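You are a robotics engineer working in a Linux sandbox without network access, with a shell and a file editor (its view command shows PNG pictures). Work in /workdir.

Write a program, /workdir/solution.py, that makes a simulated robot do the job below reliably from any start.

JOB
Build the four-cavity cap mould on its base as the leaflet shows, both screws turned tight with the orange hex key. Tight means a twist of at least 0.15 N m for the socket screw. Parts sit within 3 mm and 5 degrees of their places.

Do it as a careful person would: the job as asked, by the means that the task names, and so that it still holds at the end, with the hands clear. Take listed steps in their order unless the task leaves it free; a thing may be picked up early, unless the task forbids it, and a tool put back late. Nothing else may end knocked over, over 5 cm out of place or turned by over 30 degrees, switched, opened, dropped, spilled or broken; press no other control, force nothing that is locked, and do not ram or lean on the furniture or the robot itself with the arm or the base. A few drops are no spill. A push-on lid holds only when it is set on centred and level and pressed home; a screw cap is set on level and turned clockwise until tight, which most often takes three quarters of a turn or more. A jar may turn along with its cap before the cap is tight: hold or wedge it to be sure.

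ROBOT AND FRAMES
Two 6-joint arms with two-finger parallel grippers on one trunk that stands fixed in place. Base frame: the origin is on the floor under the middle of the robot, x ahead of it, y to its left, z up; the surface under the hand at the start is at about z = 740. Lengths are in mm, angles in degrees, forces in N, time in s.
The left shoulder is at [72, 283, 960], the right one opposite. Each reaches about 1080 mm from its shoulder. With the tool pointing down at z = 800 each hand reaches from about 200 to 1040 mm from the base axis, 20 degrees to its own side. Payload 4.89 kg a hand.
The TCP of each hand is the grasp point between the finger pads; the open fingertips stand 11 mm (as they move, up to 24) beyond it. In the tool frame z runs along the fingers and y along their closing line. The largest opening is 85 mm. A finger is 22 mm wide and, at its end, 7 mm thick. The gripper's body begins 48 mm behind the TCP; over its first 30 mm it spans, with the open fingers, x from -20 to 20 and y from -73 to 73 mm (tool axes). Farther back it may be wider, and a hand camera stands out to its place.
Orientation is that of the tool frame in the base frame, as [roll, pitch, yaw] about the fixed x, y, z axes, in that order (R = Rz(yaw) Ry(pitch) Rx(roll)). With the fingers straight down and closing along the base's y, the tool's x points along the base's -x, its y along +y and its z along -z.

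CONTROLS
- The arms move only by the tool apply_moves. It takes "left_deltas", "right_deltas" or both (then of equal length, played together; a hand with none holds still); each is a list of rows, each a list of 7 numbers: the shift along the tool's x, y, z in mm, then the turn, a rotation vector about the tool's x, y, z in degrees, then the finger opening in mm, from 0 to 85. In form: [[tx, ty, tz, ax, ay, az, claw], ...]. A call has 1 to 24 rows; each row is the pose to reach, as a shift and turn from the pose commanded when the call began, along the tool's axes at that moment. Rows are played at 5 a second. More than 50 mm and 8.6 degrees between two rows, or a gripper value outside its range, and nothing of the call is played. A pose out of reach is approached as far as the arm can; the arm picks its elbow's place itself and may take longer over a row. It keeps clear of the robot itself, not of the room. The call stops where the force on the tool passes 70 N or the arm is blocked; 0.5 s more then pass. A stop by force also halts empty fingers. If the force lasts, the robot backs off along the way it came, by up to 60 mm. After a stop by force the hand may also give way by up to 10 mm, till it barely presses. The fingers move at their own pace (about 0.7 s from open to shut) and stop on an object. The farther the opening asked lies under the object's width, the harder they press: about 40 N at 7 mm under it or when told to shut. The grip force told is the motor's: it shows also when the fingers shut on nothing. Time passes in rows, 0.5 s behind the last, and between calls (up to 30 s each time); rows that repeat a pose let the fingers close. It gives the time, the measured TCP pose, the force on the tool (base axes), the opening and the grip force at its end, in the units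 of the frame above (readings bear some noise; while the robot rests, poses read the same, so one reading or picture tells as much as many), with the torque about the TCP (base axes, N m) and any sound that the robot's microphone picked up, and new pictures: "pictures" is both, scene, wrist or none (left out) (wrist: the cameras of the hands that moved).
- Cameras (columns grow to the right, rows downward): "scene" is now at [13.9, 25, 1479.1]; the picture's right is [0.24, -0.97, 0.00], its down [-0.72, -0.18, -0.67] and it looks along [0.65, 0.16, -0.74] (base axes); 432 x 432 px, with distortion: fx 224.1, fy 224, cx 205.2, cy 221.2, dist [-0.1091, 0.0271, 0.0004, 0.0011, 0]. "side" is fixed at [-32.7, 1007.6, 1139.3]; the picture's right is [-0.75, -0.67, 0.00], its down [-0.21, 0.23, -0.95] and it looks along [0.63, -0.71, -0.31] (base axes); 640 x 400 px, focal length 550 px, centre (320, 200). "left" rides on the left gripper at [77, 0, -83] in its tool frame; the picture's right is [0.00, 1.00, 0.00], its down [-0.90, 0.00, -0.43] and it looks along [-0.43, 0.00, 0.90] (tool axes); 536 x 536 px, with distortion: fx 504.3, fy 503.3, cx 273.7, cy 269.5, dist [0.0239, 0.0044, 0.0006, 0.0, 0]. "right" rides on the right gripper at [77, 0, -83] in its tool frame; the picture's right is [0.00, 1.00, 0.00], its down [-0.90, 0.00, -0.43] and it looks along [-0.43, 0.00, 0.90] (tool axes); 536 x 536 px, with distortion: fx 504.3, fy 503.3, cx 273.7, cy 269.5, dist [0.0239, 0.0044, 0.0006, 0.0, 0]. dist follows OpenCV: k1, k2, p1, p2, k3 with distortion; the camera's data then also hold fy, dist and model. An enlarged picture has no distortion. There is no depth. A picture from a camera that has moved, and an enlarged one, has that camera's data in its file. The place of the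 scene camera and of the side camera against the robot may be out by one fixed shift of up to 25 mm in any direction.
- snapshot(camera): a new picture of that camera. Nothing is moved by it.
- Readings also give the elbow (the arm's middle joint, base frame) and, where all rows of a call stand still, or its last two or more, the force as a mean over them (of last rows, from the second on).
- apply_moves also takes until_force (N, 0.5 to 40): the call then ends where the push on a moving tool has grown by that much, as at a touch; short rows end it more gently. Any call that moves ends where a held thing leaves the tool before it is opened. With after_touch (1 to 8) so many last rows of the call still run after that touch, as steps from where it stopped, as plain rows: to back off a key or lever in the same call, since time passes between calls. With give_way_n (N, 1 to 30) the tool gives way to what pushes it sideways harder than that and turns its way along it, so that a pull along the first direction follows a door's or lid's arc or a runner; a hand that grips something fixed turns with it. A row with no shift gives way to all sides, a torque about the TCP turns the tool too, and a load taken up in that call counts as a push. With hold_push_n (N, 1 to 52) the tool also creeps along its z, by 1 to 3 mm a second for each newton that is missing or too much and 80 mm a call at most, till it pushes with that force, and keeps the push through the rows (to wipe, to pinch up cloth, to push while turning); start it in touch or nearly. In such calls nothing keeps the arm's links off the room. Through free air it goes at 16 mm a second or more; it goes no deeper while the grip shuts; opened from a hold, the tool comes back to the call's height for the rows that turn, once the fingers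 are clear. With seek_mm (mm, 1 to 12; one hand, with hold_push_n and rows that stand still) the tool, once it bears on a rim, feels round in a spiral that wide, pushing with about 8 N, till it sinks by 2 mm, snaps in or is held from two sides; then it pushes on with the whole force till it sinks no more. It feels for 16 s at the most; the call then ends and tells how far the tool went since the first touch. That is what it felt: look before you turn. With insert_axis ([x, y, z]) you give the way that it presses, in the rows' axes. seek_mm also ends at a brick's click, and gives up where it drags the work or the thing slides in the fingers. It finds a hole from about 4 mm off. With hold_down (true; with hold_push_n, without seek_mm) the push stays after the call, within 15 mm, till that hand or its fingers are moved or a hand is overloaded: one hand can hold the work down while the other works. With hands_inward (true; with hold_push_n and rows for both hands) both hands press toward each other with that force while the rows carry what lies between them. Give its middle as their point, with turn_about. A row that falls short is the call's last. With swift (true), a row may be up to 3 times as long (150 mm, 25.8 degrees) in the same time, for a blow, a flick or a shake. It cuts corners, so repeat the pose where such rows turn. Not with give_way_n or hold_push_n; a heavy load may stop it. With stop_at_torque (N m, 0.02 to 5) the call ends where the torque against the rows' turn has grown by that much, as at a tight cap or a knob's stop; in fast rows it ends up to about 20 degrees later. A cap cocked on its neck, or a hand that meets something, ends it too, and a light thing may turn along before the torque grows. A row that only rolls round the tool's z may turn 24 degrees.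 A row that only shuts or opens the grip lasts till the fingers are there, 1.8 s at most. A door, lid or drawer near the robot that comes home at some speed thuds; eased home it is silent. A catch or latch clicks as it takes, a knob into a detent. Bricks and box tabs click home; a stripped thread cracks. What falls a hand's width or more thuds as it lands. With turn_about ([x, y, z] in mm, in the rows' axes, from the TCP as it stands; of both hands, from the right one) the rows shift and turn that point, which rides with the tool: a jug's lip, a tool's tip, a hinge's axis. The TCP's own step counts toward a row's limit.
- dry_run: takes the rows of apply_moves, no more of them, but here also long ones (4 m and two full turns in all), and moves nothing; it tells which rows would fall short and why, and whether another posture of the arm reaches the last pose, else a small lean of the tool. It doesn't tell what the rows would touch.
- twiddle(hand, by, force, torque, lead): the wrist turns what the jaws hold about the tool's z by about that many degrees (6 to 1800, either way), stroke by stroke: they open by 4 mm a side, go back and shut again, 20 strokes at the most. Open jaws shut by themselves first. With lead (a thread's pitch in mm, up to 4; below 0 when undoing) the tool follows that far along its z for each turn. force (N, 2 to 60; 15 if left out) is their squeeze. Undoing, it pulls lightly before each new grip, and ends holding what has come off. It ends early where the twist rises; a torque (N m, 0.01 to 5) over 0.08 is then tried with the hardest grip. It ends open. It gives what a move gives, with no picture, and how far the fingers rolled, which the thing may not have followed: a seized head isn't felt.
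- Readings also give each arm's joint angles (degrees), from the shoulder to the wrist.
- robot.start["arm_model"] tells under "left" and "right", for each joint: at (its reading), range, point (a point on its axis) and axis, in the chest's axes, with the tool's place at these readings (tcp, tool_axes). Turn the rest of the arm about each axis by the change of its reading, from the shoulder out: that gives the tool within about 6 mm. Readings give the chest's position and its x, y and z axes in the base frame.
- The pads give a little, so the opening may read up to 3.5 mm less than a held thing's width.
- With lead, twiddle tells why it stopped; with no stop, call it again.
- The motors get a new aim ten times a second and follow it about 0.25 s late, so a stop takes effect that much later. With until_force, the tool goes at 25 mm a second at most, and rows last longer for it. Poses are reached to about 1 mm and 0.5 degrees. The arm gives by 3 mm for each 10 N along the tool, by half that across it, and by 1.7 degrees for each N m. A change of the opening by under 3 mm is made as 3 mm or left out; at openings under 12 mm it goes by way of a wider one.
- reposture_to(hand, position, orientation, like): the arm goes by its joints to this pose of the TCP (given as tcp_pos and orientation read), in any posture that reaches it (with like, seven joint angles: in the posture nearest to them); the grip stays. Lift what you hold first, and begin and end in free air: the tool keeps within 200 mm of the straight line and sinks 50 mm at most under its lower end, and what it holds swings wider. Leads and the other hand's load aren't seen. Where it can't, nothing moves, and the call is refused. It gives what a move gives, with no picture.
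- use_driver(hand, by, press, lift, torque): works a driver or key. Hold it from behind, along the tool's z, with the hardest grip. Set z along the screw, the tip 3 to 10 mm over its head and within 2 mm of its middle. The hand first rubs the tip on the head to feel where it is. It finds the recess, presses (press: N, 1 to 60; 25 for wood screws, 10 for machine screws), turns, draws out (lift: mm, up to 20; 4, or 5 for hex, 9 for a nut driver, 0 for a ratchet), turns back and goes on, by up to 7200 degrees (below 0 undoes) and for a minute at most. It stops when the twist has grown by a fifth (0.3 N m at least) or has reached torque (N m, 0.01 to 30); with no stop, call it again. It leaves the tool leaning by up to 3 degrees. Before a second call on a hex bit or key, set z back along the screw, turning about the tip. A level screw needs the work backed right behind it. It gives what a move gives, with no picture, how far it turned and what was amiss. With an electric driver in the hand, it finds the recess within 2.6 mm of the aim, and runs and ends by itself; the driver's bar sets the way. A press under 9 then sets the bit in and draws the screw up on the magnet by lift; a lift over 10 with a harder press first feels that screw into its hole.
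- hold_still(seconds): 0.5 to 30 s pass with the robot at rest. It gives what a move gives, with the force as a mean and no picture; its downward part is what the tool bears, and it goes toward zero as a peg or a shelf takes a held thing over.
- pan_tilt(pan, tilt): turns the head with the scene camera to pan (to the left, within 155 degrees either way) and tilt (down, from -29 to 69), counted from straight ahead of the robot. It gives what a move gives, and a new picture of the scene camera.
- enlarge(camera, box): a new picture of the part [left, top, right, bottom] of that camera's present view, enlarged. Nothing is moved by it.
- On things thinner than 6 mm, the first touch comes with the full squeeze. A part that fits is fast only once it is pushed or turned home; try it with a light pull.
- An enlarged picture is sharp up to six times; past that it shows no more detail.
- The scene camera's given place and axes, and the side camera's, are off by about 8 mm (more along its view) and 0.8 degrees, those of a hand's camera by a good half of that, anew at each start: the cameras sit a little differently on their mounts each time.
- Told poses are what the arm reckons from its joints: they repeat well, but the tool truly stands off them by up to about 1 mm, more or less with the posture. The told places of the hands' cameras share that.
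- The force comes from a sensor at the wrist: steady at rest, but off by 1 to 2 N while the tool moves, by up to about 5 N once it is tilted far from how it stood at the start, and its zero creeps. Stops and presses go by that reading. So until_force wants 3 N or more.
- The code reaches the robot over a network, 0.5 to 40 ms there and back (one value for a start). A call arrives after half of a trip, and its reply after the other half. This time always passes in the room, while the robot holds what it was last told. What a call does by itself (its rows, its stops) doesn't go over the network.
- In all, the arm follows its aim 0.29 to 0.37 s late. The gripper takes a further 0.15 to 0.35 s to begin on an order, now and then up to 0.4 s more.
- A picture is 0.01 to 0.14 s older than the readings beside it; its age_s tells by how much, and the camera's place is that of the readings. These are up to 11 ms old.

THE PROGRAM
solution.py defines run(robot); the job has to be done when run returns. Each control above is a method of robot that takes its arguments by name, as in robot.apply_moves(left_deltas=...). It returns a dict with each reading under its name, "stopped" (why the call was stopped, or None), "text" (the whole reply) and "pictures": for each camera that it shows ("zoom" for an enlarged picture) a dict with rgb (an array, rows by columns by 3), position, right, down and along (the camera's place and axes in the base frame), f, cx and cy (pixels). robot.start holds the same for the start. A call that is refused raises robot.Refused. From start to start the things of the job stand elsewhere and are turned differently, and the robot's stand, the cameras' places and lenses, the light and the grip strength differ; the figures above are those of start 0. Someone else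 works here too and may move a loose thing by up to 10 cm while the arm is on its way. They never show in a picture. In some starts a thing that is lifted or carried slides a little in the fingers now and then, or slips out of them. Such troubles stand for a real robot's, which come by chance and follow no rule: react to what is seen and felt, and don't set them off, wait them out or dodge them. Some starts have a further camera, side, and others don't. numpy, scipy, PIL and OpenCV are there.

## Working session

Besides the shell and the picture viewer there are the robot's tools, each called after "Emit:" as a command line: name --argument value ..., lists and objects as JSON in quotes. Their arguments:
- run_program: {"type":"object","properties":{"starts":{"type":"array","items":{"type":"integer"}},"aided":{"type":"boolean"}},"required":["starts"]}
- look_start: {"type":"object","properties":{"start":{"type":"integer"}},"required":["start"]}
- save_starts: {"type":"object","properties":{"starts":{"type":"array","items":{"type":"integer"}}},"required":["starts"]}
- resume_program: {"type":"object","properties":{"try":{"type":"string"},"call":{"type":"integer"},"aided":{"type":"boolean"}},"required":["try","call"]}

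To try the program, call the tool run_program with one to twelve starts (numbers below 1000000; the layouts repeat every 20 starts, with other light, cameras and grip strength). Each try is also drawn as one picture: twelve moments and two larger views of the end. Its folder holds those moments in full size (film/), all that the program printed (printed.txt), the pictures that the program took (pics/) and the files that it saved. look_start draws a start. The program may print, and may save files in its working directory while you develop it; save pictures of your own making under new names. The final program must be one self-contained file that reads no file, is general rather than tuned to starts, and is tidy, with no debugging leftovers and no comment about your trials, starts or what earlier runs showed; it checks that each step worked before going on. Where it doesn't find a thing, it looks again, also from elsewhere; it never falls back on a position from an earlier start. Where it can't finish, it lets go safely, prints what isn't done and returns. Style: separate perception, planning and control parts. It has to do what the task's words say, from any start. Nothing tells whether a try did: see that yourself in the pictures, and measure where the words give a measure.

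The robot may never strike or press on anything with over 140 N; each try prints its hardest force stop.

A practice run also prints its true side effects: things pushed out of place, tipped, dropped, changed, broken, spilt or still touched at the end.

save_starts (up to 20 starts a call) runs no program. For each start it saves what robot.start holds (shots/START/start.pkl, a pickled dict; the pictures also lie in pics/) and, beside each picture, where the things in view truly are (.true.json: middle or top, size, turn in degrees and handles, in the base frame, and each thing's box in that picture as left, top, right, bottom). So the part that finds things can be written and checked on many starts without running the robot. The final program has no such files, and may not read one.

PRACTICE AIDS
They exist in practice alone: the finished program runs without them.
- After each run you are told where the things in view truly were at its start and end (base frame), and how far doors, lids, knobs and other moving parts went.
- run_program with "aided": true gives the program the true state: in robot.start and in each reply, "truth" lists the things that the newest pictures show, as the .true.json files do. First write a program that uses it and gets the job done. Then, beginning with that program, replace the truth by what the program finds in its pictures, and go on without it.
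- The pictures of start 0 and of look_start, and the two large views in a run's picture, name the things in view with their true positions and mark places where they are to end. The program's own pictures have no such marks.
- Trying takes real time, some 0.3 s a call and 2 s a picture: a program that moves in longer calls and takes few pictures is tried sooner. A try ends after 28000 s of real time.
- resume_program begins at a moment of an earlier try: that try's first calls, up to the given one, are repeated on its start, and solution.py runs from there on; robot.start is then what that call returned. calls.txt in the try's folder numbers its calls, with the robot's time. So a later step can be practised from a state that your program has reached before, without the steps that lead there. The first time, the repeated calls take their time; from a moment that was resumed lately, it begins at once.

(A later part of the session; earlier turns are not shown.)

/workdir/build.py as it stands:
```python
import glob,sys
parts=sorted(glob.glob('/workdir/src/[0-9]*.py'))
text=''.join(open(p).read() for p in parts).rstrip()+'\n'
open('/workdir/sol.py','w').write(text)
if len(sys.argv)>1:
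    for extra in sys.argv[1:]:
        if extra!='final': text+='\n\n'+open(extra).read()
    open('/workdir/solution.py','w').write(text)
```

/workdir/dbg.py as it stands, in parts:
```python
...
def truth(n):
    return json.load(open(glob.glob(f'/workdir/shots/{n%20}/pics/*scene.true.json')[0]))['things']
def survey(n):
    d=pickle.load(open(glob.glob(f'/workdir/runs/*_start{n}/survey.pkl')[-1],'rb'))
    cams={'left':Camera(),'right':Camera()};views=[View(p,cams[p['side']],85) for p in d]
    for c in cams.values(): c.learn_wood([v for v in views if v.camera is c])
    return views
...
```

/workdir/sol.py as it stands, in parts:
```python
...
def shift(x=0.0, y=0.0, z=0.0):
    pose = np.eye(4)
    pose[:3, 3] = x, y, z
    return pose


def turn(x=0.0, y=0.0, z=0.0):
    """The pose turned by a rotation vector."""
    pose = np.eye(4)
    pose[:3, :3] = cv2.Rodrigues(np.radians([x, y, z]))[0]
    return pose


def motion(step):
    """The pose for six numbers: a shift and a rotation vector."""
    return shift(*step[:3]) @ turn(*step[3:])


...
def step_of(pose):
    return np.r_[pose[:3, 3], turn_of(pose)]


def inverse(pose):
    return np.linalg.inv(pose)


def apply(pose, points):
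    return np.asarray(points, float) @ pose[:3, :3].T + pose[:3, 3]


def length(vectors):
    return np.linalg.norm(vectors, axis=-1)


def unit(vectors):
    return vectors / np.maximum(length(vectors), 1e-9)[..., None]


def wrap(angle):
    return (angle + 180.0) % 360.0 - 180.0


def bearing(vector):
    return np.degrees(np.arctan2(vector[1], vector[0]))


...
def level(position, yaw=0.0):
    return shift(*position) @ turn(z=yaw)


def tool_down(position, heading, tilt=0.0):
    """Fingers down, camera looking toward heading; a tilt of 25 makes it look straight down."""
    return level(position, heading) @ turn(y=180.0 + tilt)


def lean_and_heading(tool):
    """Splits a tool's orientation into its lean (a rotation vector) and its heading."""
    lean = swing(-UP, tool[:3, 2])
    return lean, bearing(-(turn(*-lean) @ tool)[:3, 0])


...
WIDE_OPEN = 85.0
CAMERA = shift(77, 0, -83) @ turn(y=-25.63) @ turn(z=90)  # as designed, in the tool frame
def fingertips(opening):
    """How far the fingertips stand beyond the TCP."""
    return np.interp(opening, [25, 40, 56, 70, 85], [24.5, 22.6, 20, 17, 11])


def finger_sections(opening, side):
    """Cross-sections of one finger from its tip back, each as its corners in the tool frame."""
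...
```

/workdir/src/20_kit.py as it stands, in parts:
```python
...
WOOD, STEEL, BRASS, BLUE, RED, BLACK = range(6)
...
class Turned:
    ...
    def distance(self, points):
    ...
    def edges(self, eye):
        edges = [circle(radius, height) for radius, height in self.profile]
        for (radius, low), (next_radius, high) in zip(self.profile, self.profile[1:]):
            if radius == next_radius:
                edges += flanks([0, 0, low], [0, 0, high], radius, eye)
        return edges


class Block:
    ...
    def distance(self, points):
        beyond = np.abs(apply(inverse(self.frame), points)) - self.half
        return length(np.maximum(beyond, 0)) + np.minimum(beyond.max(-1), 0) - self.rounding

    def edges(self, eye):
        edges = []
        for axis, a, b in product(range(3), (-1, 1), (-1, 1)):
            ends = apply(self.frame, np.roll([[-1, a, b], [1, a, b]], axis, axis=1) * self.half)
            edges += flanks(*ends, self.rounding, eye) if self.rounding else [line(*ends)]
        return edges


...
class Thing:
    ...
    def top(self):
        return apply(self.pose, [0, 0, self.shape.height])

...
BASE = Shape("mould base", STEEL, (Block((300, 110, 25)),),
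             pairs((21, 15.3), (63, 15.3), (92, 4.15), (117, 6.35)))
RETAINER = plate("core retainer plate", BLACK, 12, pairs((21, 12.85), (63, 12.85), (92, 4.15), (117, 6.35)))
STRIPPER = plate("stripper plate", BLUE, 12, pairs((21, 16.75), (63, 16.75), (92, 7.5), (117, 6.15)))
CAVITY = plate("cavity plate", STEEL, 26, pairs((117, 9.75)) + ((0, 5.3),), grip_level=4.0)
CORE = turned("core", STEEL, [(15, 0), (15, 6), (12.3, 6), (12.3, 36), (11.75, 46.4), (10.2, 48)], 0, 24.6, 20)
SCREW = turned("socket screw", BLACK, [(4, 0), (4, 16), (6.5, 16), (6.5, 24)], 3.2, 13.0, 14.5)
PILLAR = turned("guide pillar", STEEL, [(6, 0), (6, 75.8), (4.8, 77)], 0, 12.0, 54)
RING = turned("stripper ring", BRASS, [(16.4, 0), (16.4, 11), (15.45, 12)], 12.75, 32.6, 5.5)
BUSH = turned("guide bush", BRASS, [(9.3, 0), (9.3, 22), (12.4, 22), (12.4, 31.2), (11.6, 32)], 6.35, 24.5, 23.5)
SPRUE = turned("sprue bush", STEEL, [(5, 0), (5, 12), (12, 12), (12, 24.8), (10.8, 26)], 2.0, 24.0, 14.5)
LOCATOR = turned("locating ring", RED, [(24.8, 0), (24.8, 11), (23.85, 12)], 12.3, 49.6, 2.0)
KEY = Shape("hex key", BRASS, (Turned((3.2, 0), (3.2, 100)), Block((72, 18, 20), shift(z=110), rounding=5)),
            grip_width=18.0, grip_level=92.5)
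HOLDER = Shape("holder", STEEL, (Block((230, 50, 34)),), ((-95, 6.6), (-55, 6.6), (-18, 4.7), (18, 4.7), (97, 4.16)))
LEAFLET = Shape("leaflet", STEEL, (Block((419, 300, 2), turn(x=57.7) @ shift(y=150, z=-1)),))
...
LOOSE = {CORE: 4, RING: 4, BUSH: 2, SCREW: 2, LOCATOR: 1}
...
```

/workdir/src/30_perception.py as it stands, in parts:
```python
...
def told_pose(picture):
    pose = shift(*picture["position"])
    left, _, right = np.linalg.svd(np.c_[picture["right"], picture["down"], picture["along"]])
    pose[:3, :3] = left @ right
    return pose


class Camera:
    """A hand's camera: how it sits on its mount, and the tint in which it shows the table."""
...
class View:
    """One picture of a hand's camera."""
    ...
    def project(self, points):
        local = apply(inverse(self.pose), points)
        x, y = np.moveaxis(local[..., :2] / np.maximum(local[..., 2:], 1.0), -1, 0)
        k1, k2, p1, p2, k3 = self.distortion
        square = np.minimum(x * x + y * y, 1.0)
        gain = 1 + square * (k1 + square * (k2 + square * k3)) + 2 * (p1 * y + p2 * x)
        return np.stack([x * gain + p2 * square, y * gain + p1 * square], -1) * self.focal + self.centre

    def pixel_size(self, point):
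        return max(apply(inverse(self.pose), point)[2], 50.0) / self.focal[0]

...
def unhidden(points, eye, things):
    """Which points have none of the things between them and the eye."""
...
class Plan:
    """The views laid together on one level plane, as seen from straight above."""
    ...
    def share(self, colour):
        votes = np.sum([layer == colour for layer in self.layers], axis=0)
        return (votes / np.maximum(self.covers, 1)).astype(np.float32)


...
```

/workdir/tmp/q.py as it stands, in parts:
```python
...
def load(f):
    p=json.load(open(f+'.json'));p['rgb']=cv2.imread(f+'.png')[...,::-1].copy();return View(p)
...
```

View /workdir/tmp/a.png

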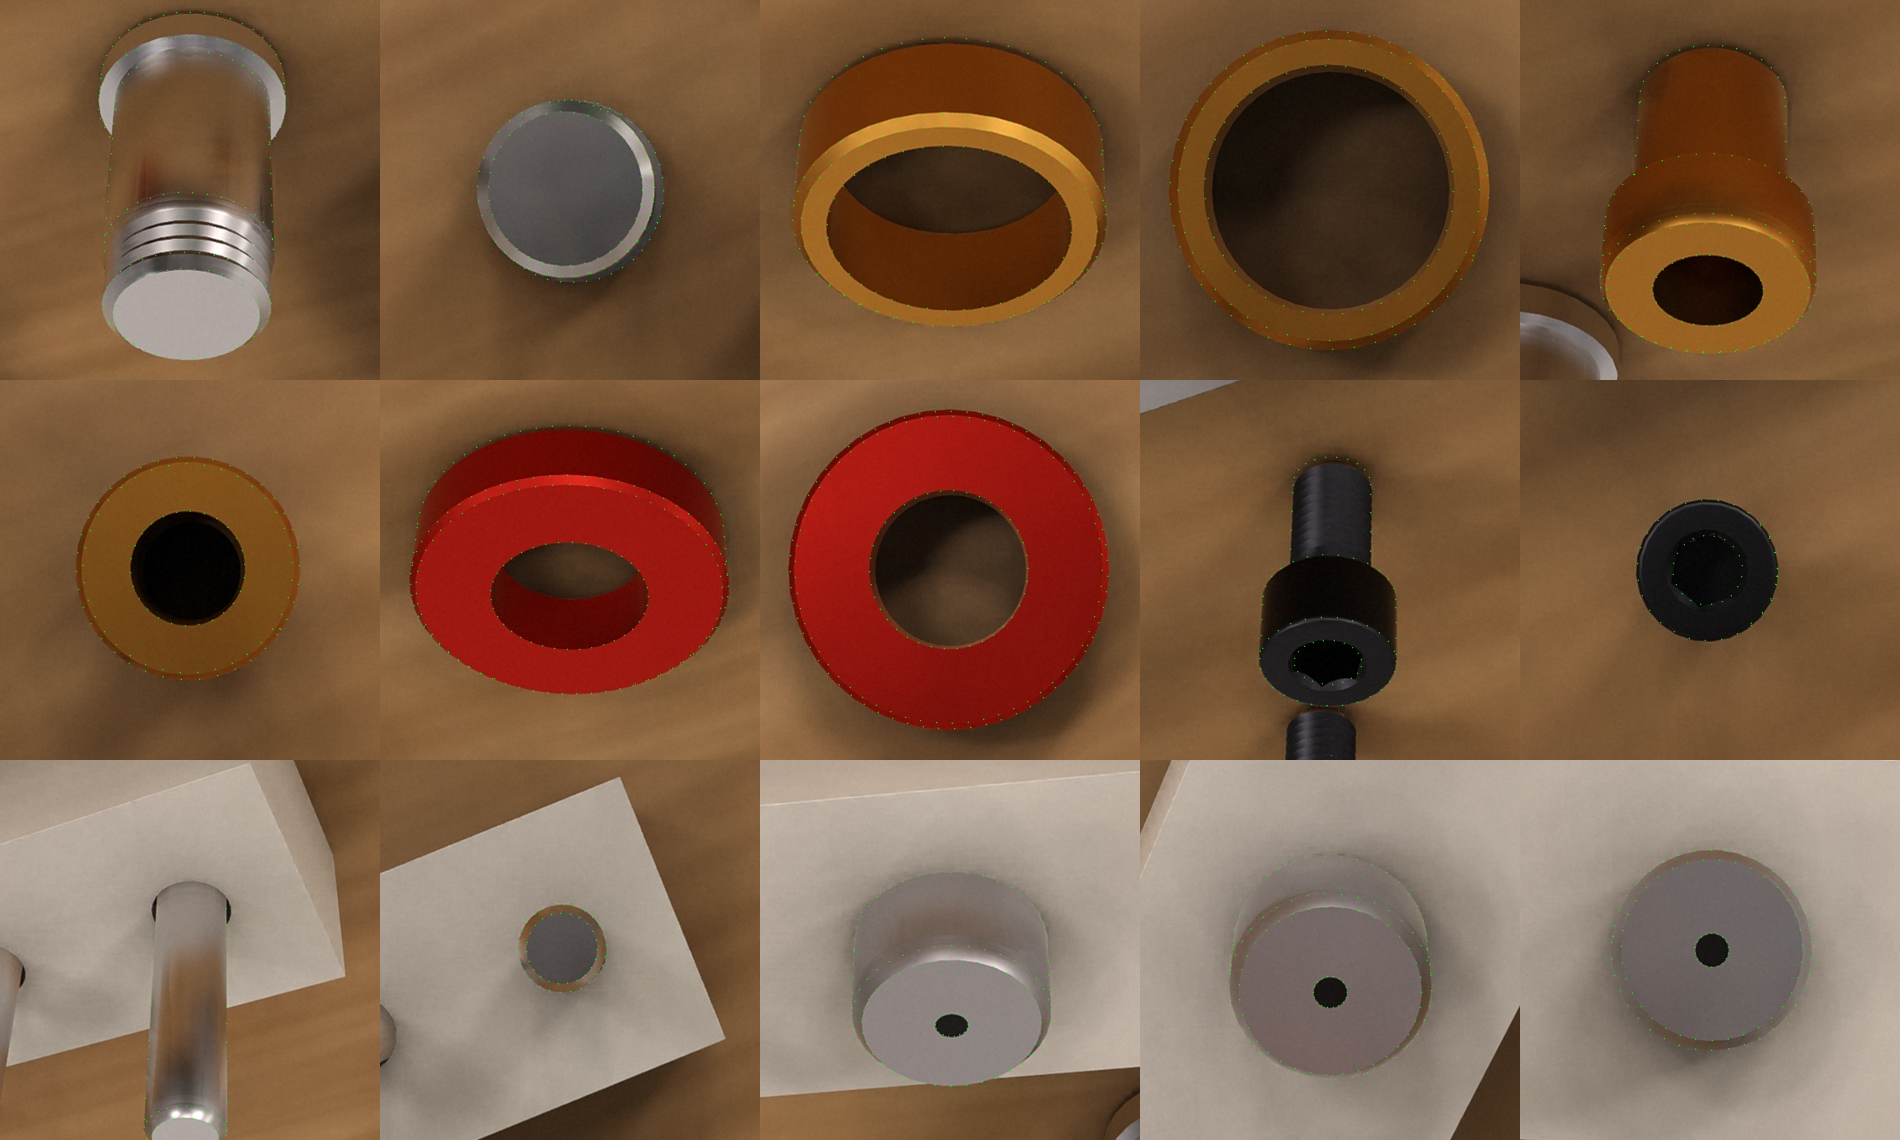

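```bash
cd /workdir && grep -n -E "^(turn|stroke|touch|out|back)" runs/013_start1/printed.txt | head -24 | cut -c1-200; grep -h seek runs/01[345]_start1/printed.txt | cut -c1-420 | head -8; python3 - <<'E'
import pickle,numpy as np
for n in (0,3,7,12,18):
    s=pickle.load(open(f'shots/{n}/start.pkl','rb'));print(n,s['chest position'],s['arm_model']['right']['point'][0],s['arm_model']['right']['axis'][6],s['left_tcp_pos'],s['right_tcp_pos'],s['left_grip_width'])
print(s['arm_model']['right']['range'])
E
```

```text
1:turn t 375.4 [454.4 303.5 899.8] [-179.9, -0.2, 9.9] F [-1.1  0.2  7.1] T [ 0.02  0.14 -0.02] w 17.6 
2:touch t 382.1 [454.2 303.1 900.1] [-180.0, 0.0, -49.9] F [-0.6 -0.6  1.3] T [-0.18  0.06  0.02] w 17.6 stopped in row 7 (left hand): touch
3:turn t 387.6 [454.5 303.7 898.8] [-179.9, -0.1, 10.2] F [-1.   0.5  8.4] T [-0.14  0.2   0.03] w 17.6 
4:touch t 394.5 [454.5 302.9 898.8] [-179.9, 0.1, -50.2] F [0.2 0.5 0.9] T [-0.14 -0.01  0.03] w 17.6 stopped in row 8 (left hand): touch
5:turn t 400.0 [454.4 303.8 897.7] [180.0, 0.0, 10.0] F [-1.6  0.5  8.6] T [-0.06  0.09  0.02] w 17.6 
6:touch t 406.8 [454.5 303.5 897.7] [179.9, -0.1, -50.3] F [-0.2  0.2  1. ] T [-0.09 -0.01  0.02] w 17.6 stopped in row 7 (left hand): touch
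7:turn t 412.3 [454.7 303.4 896.9] [-179.9, 0.0, 10.5] F [-1.4  0.9  8.5] T [-0.21  0.13  0.26] w 17.6 
12:out t 418.6 [453.8 303.7 932. ] [-180.0, -0.1, 8.5] F [ 0.2  0.8 -0.7] T [-0.1   0.04  0.  ] w 18.1 
 seek t 469.1 [454.4 331.1 821.2] [-179.9, -0.4, -91.3] F [0.1 0.4 2. ] T [0.02 0.08 0.02] w 11.9 the left tool went since the first touch: [-1.7, 3.3, -32.6] | stopped in row 4 (left hand): it sank and bears again, or is held from two sides; the commanded pose is now the measured one
 seek t 500.4 [453.   96.7 821.5] [179.4, -0.9, -90.4] F [-0.4  1.1  1.3] T [-0.12  0.03  0.01] w 11.9 the left tool went since the first touch: [0.7, 2.7, -32.3] | stopped in row 4 (left hand): it sank and bears again, or is held from two sides; the commanded pose is now the measured one
 seek t 527.4 [453.6 212.3 798.7] [-180.0, 0.0, -90.5] F [-0.9  0.5 -1.2] T [-0.29  0.03 -0.06] w 55.9 the left tool went since the first touch: [-0.2, 0.8, -44.7] | stopped in row 4 (left hand): it sank and bears again, or is held from two sides; the commanded pose is now the measured one
 seek [453.2 151.9 831.6] 620.7 
 seek [452.3 210.8 812.8] 661.8 
 seek [452.9  92.  859.7] 712.2 it sank and bears ag
0 [-0.0, 0.0, 959.9] [60.0, -420.0, 0.0] [0.0004, 0.0, -1.0] [639.9, 336.0, 986.2] [612.3, -184.3, 1089.5] 85.0
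3 [0.0, -0.1, 959.9] [60.0, -420.0, 0.0] [-0.0005, 0.0004, -1.0] [521.0, 353.1, 990.0] [553.3, -88.6, 988.7] 85.2
7 [0.0, -0.2, 960.1] [60.0, -420.0, 0.0] [0.0002, 0.0001, -1.0] [674.8, 184.6, 997.9] [562.8, -275.9, 1031.1] 85.3
12 [0.0, 0.1, 959.9] [60.0, -420.0, 0.0] [-0.0005, 0.0013, -1.0] [542.3, 142.1, 1021.8] [641.6, -345.3, 1005.9] 85.1
18 [0.1, 0.1, 960.0] [60.0, -420.0, 0.0] [-0.0007, 0.0003, -1.0] [618.5, 451.5, 1000.7] [536.9, -162.0, 1063.4] 85.3
[[-170.0, 170.0], [-95.0, 112.0], [0.0, 0.0], [2.0, 164.0], [-66.0, 273.0], [-170.0, 170.0], [-175.0, 175.0]]
```

```bash
cd /workdir && sed -n 8,11p runs/013_start1/printed.txt | cut -c1-260; python3 - <<'E'
s=open('src/20_kit.py').read()
s=s.replace("[(15, 0), (15, 6), (12.3, 6), (12.3, 36), (11.75, 46.4), (10.2, 48)]","[(15, 0.2), (15, 6), (12.2, 6), (12.2, 37), (11.75, 46.4), (10.2, 48)]")
s=s.replace("[(4, 0), (4, 16)","[(4, 0.8), (4, 16)").replace("[(16.4, 0),","[(16.4, 0.5),").replace("[(24.8, 0),","[(24.8, 0.6),").replace("[(9.3, 0),","[(9.3, 0.3),")
s=s.replace("((-95, 6.6), (-55, 6.6),","((-95, 6.8), (-55, 6.8),")
open('src/20_kit.py','w').write(s)
E
cat > src/40_planning.py <<'E'
# ======================================================================================
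# Planning
# ======================================================================================

ROW_SHIFT, ROW_TURN = 42.0, 8.0  # the longest step between two poses of a path
JOINT_RANGES = np.array([[-170, 170], [-95, 112], [-180, 180], [12, 164], [-66, 273], [-170, 170], [-175, 175]])


class Mishap(Exception):
    """A step did not work out."""


@dataclass(frozen=True)
class Posture:
    """One arm with its wrist folded one way. Flipped, it reaches nearer to its own axis."""

    side: str
    flipped: bool = False

    @property
    def outward(self):
        return 1.0 if self.side == "left" else -1.0

    @property
    def root(self):
        return np.array([60.0, 420.0 * self.outward, 960.0])

    def wrist(self, tool):
        """The azimuth of the arm's plane and the end of the forearm."""
        centre = apply(tool, [0, 0, -242.0])
        spread = max(length((centre - self.root)[:2]), 134.0)
        azimuth = bearing(centre - self.root) + self.outward * np.degrees(np.arcsin(134.0 / spread))
        link = unit(np.cross(tool[:3, 2], turn(z=azimuth)[:3, 1])) * (-1 if self.flipped else 1)
        return azimuth, link, centre - 100.0 * link

    def joints(self, tool):
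        azimuth, link, forearm_end = self.wrist(tool)
        ahead, across = turn(z=azimuth)[:3, :2].T
        x, z = (forearm_end - self.root) @ ahead, (forearm_end - self.root)[2]
        elbow = np.arccos(np.clip((x * x + z * z - 425**2 - 392**2) / (2 * 425 * 392), -1, 1))
        shoulder = np.arctan2(x, z) - np.arctan2(392 * np.sin(elbow), 425 + 392 * np.cos(elbow))
        pitch = np.degrees(shoulder + elbow + np.arctan2(link[2], link @ ahead))
        yaw = np.degrees(np.arccos(self.outward * tool[:3, 2] @ across)) * (-1 if self.flipped else 1)
        roll = self.outward * bearing(-link @ tool[:3, :2] * [1, -1])
        return np.array([-self.outward * azimuth, np.degrees(shoulder), 0.0, np.degrees(elbow),
                         wrap(pitch - 104) + 104, wrap(180 - yaw), roll])

    def slack(self, tool):
        """How many degrees the joint nearest to its end has left; below 0 the pose is out of reach."""
        joints = self.joints(tool)
        return min((joints - JOINT_RANGES[:, 0]).min(), (JOINT_RANGES[:, 1] - joints).min())

    def heading_for(self, position, roll):
        """The heading at which the last joint reads roll, the tool pointing down."""
        return self.wrist(tool_down(position, 0))[0] + self.outward * roll + (180 if self.flipped else 0)

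    def around(self, radius, azimuth, height, roll=0.0):
        """A pose so far from the arm's axis and so many degrees to its own side."""
        position = [*(self.root + radius * turn(z=self.outward * azimuth)[:3, 0])[:2], height]
        return tool_down(position, self.heading_for(position, roll))

    def sweep(self, start, goal):
        """A path round the arm's axis, the hand turning the way that its last joint allows."""
        ends = []
        for tool in (start, goal):
            lean, heading = lean_and_heading(tool)
            offset = tool[:3, 3] - self.root
            usual = self.wrist(tool)[0] + self.outward * self.joints(tool)[6] + (180 if self.flipped else 0)
            ends.append([length(offset[:2]), bearing(offset), offset[2], usual + wrap(heading - usual), *lean])
        change = np.abs(np.subtract(*ends))
        arc = np.radians(change[1]) * max(ends[0][0], ends[1][0])
        rows = int(1 + max(length([change[0], arc, change[2]]) / ROW_SHIFT, (change[3] + length(change[4:])) / ROW_TURN))
        return [shift(*self.root + apply(turn(z=angle), [radius, 0, z])) @ turn(*lean) @ tool_down([0, 0, 0], heading)
                for radius, angle, z, heading, *lean in np.linspace(*ends, rows + 1)]


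POSTURES = {Posture("left"): 0.0, Posture("right"): 1.5, Posture("left", True): 12.0, Posture("right", True): 13.0}


def raised(pose, height):
    return shift(z=height) @ pose


def straight(start, goal, row_shift=ROW_SHIFT):
    """The poses after the start on the straight way to the goal."""
    step = step_of(inverse(start) @ goal)
    rows = int(1 + max(length(step[:3]) / row_shift, length(step[3:]) / ROW_TURN))
    return [start @ motion(step * share) for share in np.arange(1, rows + 1) / rows]


class Hand:
    """The room that a hand takes up, with what it holds: balls in the tool frame."""

    def __init__(self, posture, opening, held=None):
        self.posture = posture
        sections = np.concatenate([finger_sections(opening, side) for side in (-1, 1)], axis=1)
        points = [sections.reshape(-1, 3), ((sections[1:] + sections[:-1]) / 2).reshape(-1, 3)]
        if held:
            points.append(apply(held.pose, held.shape.edges(np.array([0, 0, 1000.0]))[::3, 0]))
        points = np.vstack(points)
        body = [[80, 0, -98, 30], [0, 0, -95, 45], [0, 0, -145, 45], [0, 0, -195, 45], [0, 0, -242, 60]]
        self.balls = np.vstack([np.c_[points, np.zeros(len(points))], body])

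    def room(self, tools, things, horizon=30.0):
        """The least gap to the things over all these poses of the tool."""
        centres = np.array([np.vstack([apply(tool, self.balls[:, :3]), self.posture.wrist(tool)[2]]) for tool in tools])
        radii = np.r_[self.balls[:, 3], 60]
        return min([horizon] + [(thing.distance(centres, horizon + 60) - radii).min() for thing in things])

    def lowest(self, tool):
        return (apply(tool, self.balls[:, :3])[:, 2] - self.balls[:, 3]).min()


def route(hand, start, goal, things, floor):
    """Up, across above the floor and clear of all things, and down."""
    for height in max(start[2, 3], goal[2, 3]) + np.arange(0, 320, 20):
        across = hand.posture.sweep(*[raised(tool, height - tool[2, 3]) for tool in (start, goal)])
        if (min(hand.lowest(tool) for tool in across) >= floor and hand.room(across, things) >= 22
                and min(hand.posture.slack(tool) for tool in across) > 0):
            up = straight(start, across[0]) if height > start[2, 3] + 1 else []
            down = straight(across[-1], goal) if height > goal[2, 3] else []
            return up + across[1:] + down
    raise Mishap("there is no clear way")


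@dataclass
class Grasp:
    posture: Posture
    hold: np.ndarray  # the pose of the thing in the tool frame
    spin: float  # of the hand about the thing's own axis
    opening: float
    cost: float

    def tool(self, pose):
        return pose @ turn(z=self.spin) @ inverse(self.hold)


def upright_hold(shape, offset=0.0):
    return inverse(shift(offset, 0, shape.grip_level + fingertips(shape.grip_width)) @ turn(y=180))


def grasps(posture, thing, others, holds, roll=None):
    """The ways for this arm to have its fingers round a thing, coming from above; the best first."""
    found = []
    for rank, (hold, gap) in enumerate(product(holds, (16, 8))):
        opening = thing.shape.grip_width + gap
        hand = Hand(posture, opening)
        for spin in range(0, 360, 15 if thing.shape.round else 180):
            grasp = Grasp(posture, hold, spin, opening, POSTURES[posture] + rank)
            tools = [raised(grasp.tool(thing.pose), height) for height in (0, 15, 35, 60, 90)]
            slack = min(posture.slack(tools[0]), posture.slack(tools[-1]))
            room = hand.room(tools, others) if slack > 1.5 else 0.0
            last_joint = posture.joints(tools[0])[6]
            if room > 1.0 and abs(last_joint) < 163:
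                in_sight = unhidden(thing.top[None], apply(tools[-1], CAMERA[:3, 3]), others)[0]
                grasp.cost += 20 / room + 8 / slack + (0 if in_sight else 20)
                grasp.cost += abs(last_joint - (roll or 0.0)) / 100
                found.append(grasp)
        if any(grasp.cost < POSTURES[posture] + rank + 5 for grasp in found):
            break
    return sorted(found, key=lambda grasp: grasp.cost)


def view_pose(target, heading, tilt, distance):
    """The tool pose from which the hand's camera has the target in the middle of its picture."""
    tool = tool_down([0, 0, 0], heading, tilt)
    return shift(*np.subtract(target, apply(tool @ CAMERA, [0, 0, distance]))) @ tool


def calibration_poses(posture, target, things):
    """Close views of a target from all round, the hand upright and leaning by turns."""
    hand, poses = Hand(posture, WIDE_OPEN), []
    for roll, tilt in ((135, 22), (67, 0), (0, 22), (-67, 0), (-135, 22)):
        trials = [view_pose(target, posture.heading_for(target, roll), tilt, distance) for distance in range(190, 400, 30)]
        poses += [tool for tool in trials if posture.slack(tool) > 4 and hand.room([tool], things, 40) >= 40][:1]
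    return poses


def survey_poses(side, table, round_number):
    """High views of one half of the table; each further round looks from between the earlier ones."""
    spots = ([(620, -60), (330, -60), (360, -320), (620, -320)] if side == "right"
             else [(360, 620), (620, 600), (620, 260), (330, 260)])
    dx, dy, heading = [(0, 0, 0), (60, -110, 30), (90, 110, -30)][round_number % 3]
    return [view_pose([x + dx, y + dy, table], heading, 12 if x > 500 else 25, 515) for x, y in spots]


class Bench:
    """What is known of the table and of the things on it."""

    def __init__(self):
        self.table = 740.0
        self.things = []  # all but what a hand holds
        self.mould = []  # the base and the parts fitted to it
        self.bare = np.zeros((0, 3))  # spots of the table (x, y, reach of the bare wood around)

    def all(self, shape):
        return [thing for thing in self.things if thing.shape is shape]

    def loose(self, shape):
        return [thing for thing in self.all(shape) if thing not in self.mould]

    def besides(self, *things):
        return [other for other in self.things if other not in things]

    def missing(self):
        kit = {LEAFLET: 1, BASE: 1, RETAINER: 1, STRIPPER: 1, CAVITY: 1, HOLDER: 1, **LOOSE}
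        return {shape: count - len(self.all(shape)) for shape, count in kit.items() if len(self.all(shape)) < count}

    def holder_group(self):
        """The holder, and what stands in it."""
        holder = self.all(HOLDER)[0]
        return [holder] + [thing for thing in self.besides(holder) if holder.distance(thing.pose[:3, 3][None], 1)[0] < -2]

    def top_plate(self):
        return [thing for thing in self.mould if not thing.shape.round][-1]

    def seat_pose(self, seat):
        pose = self.top_plate().pose @ shift(x=seat.x)
        return level([*pose[:2, 3], self.table + seat.level], bearing(pose[:2, 0]))

    def map_wood(self, views):
        plan = Plan(views, self.table, 5.0)
        reach = 5.0 * cv2.distanceTransform(np.uint8(plan.share(WOOD) > 0.4), cv2.DIST_L2, 5)
        spots = np.dstack([plan.points[..., :2], reach])[::4, ::4].reshape(-1, 3)
        self.bare = spots[spots[:, 2] > 10]

    def free_places(self, shape, near):
        """Poses on the table with room for a thing and the fingers around it, the nearest first."""
        outline = shape.edges(np.array([0, 0, 1000.0]))[::4, 0]
        spots = self.bare[self.bare[:, 2] > 30, :2]
        for spot, yaw in product(sorted(spots, key=lambda spot: length(spot - near[:2])),
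                                 [0] if shape.round else range(0, 180, 30)):
            pose = level([*spot, self.table], yaw)
            points = apply(pose, outline)
            if (all(thing.distance(points, 22).min() >= 22 for thing in self.things)
                    and length(points[:, None, :2] - self.bare[:, :2]).min(1).max() < 18):
                yield pose


def move_things(things, move):
    for thing in things:
        thing.pose = move @ thing.pose


E
cat > src/50_control.py <<'E'
# ======================================================================================
# Control
# ======================================================================================

GIVE = 0.3  # mm that the arm yields along the tool for each newton


class Arm:
    """Moves one arm. Rows count from the pose last commanded, so that pose is kept track of."""

    def __init__(self, robot, side):
        self.robot, self.side, self.reading = robot, side, robot.start
        self.camera, self.claw = Camera(), WIDE_OPEN
        self.bias = np.zeros(3)
        picture = robot.start["pictures"].get(side) or robot.snapshot(camera=side)["pictures"][side]
        self.bias = (told_pose(picture) @ inverse(CAMERA))[:3, 3] - self.pose[:3, 3]
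        self.commanded, self.agreements = self.pose, 1

    def read(self, name):
        return np.array(self.reading[f"{self.side}_{name}"], float)

    @property
    def pose(self):
        pose = shift(*self.read("tcp_pos") + self.bias)
        pose[:3, :3] = Rotation.from_euler("xyz", self.read("orientation"), degrees=True).as_matrix()
        return pose

    @property
    def posture(self):
        return Posture(self.side, bool(self.read("joint angles")[5] < 0))

    @property
    def opening(self):
        return float(self.read("grip_width"))

    def play(self, poses, **options):
        """One call through these poses. Tells whether the last of them was reached."""
        rows = [[*map(float, step_of(inverse(self.commanded) @ pose)), float(self.claw)] for pose in poses]
        self.reading = self.robot.apply_moves(**{f"{self.side}_deltas": rows}, **options)
        miss = step_of(inverse(poses[-1]) @ self.pose)
        on_track = length(miss[:3]) < 1.3 and length(miss[3:]) < 0.8 and not self.reading["stopped"]
        self.agreements = min(self.agreements + 1, 8) if on_track and "hold_push_n" not in options else 1
        self.commanded = poses[-1] @ motion(miss / self.agreements)
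        return length(miss[:3]) < 6 and length(miss[3:]) < 3

    def follow(self, path, **options):
        """Along a path of any length, coming to rest at its end."""
        path = path + path[-1:]
        return all(self.play(path[first:first + 21], **options) for first in range(0, len(path), 21))

    def glide(self, goal, row_shift=25.0):
        return self.follow(straight(self.commanded, goal, row_shift))

    def feel(self, goal, force, row_shift=4.0):
        """Straight toward a pose, until it is reached or something is touched."""
        path = straight(self.commanded, goal, max(row_shift, length(goal[:3, 3] - self.commanded[:3, 3]) / 23))
        self.play(path, until_force=force)

    def seek(self, radius, force, direction):
        """Pushes, and feels round for the hole."""
        axis = [float(value) for value in direction @ self.commanded[:3, :3]]
        self.play([self.commanded] * 4, hold_push_n=force, seek_mm=radius, insert_axis=axis)

    def set_claw(self, opening):
        self.claw = min(opening, WIDE_OPEN)
        self.play([self.commanded])

    def flip_wrist(self):
        """Changes to the other posture, the tool ending where it is."""
        like = Posture(self.side, not self.posture.flipped).joints(self.pose)
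        self.reading = self.robot.reposture_to(hand=self.side, position=self.read("tcp_pos").tolist(),
                                               orientation=self.read("orientation").tolist(), like=like.tolist())
        self.commanded, self.agreements = self.pose, 1

    def look(self):
        return View(self.robot.snapshot(camera=self.side)["pictures"][self.side], self.camera, self.opening)

    def look_closer(self, view, point, radius):
        """An enlarged view of what lies around a point of the present view."""
        half = np.clip(radius / view.pixel_size(point), 45, view.size.min() / 2)
        middle = np.clip(view.project(point), half, view.size - half)
        box = [int(value) for value in np.r_[middle - half, middle + half]]
        return View(self.robot.enlarge(camera=self.side, box=box)["pictures"]["zoom"], self.camera, self.opening)


E
python3 build.py; python3 - <<'E'
from dbg import *
def P(p,o):
    T=shift(*p);T[:3,:3]=Rotation.from_euler('xyz',o,degrees=True).as_matrix();return T
print(Posture('left').joints(P([639.9, 336.0, 986.2],[180,0,180])),[-5.0, 14.4, 0.0, 97.1, 111.5, 90.0, -5.0])
print(Posture('right').joints(P([612.3, -184.3, 1089.5],[180,0,180])),[10.2, 13.0, 0.0, 83.2, 96.3, 90.0, 10.2])
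print(Posture('left').joints(P([486.4, 212.1, 865.6],[179.9, -24.9, -179.8])),[7.8, 19.9, 0.0, 106.5, 101.7, 86.7, 7.3])
print(Posture('left',True).joints(P([379.8,480.5,900.3],[-179.8, 0.0, 96.8])),[-34.9, 11.4, 0.0, 115.4, -53.4, -90.1, 61.8])
for p in pickle.load(open('runs/016_start20/survey.pkl','rb'))[1:3]:
    T=shift(*p['tcp']);T[:3,:3]=p['R'];print(Posture(p['side']).joints(T),p['q'])
for P_ in POSTURES: print(P_.joints(P_.around(340,-10,940,90)))
for n in range(20):
    out=[]
    for x in truth(n):
        sh=[s for s in (BASE,RETAINER,STRIPPER,CAVITY,CORE,RING,BUSH,PILLAR) if s.name==x['name']][0]
        if sh is BASE: base=level([*x['centre'][:2],765],x['yaw']);continue
        th=Thing(sh,level([*x['centre'][:2],x['foot_top_z'][0]],x['yaw']))
        ok=''.join(c for c,P_ in zip('LRlr',POSTURES) if grasps(P_,th,[],[upright_hold(sh)]))
        if 'L' not in ok: out.append((sh.name[-8:],ok))
    print(n,out,'base:',''.join(c for c,P_ in zip('LRlr',POSTURES) if grasps(P_,Thing(RETAINER,base),[],[upright_hold(RETAINER)])))
E
```

```text
more t 413.3 [454.7 303.5 896.9] [-179.9, 0.0, 9.2] F [-1.4  0.6  5.7] T [-0.1   0.07  0.25] w 18.1 
more t 414.3 [454.6 303.5 896.9] [-180.0, 0.0, 8.6] F [-1.6  0.2  5.5] T [-0.04  0.05  0.25] w 18.1 
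more t 415.4 [454.5 303.6 896.8] [-180.0, -0.1, 7.5] F [-1.9  0.2  5.5] T [-0.06  0.02  0.3 ] w 18.1 
relax t 416.4 [454.6 303.6 896.8] [-180.0, 0.0, 8.5] F [-0.7  0.6  5.3] T [-0.1   0.12  0.02] w 18.1 
[ -4.98  14.39   0.    97.08 111.47  90.     4.98] [-5.0, 14.4, 0.0, 97.1, 111.5, 90.0, -5.0]
[ 10.22  13.01   0.    83.23  96.24  90.   -10.22] [10.2, 13.0, 0.0, 83.2, 96.3, 90.0, 10.2]
[  7.84  19.99   0.   106.39 101.68  86.72  -7.3 ] [7.8, 19.9, 0.0, 106.5, 101.7, 86.7, 7.3]
[-34.95  11.34   0.   115.44 -53.4  -90.09 -61.85] [-34.9, 11.4, 0.0, 115.4, -53.4, -90.1, 61.8]
[ 27.48   5.32   0.    82.28  64.89  78.77 -25.38] [27.5, 5.3, 0.0, 82.3, 64.9, 78.8, 25.3]
[-4.83 -8.13  0.   94.92 61.74 91.73  4.56] [-4.8, -8.1, 0.0, 94.8, 61.7, 91.8, -4.5]
[-13.21 -18.56   0.   136.04 117.48  90.   -90.  ]
[-13.21 -18.56   0.   136.04 117.48  90.   -90.  ]
[-13.21   9.94   0.   110.17 -59.9  -90.   -90.  ]
[-13.21   9.94   0.   110.17 -59.9  -90.   -90.  ]
0 [('per ring', 'R')] base: LR
1 [('er plate', 'l')] base: LRl
2 [('er plate', 'Rl')] base: LRl
3 [] base: LRl
4 [('er plate', 'l')] base: LRl
5 [('per ring', 'Rr')] base: LRl
6 [] base: LRl
7 [('er plate', 'Rl')] base: LRl
8 [] base: LRl
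9 [('er plate', 'Rl')] base: LRl
10 [('er plate', 'l')] base: LRl
11 [('er plate', 'Rl')] base: LRl
12 [('er plate', 'l'), ('per ring', 'Rr')] base: LRl
13 [] base: LR
14 [('er plate', 'Rl')] base: LRl
15 [('er plate', 'l')] base: LRl
16 [] base: LRl
17 [] base: LRl
18 [] base: LRl
19 [] base: LRl
```

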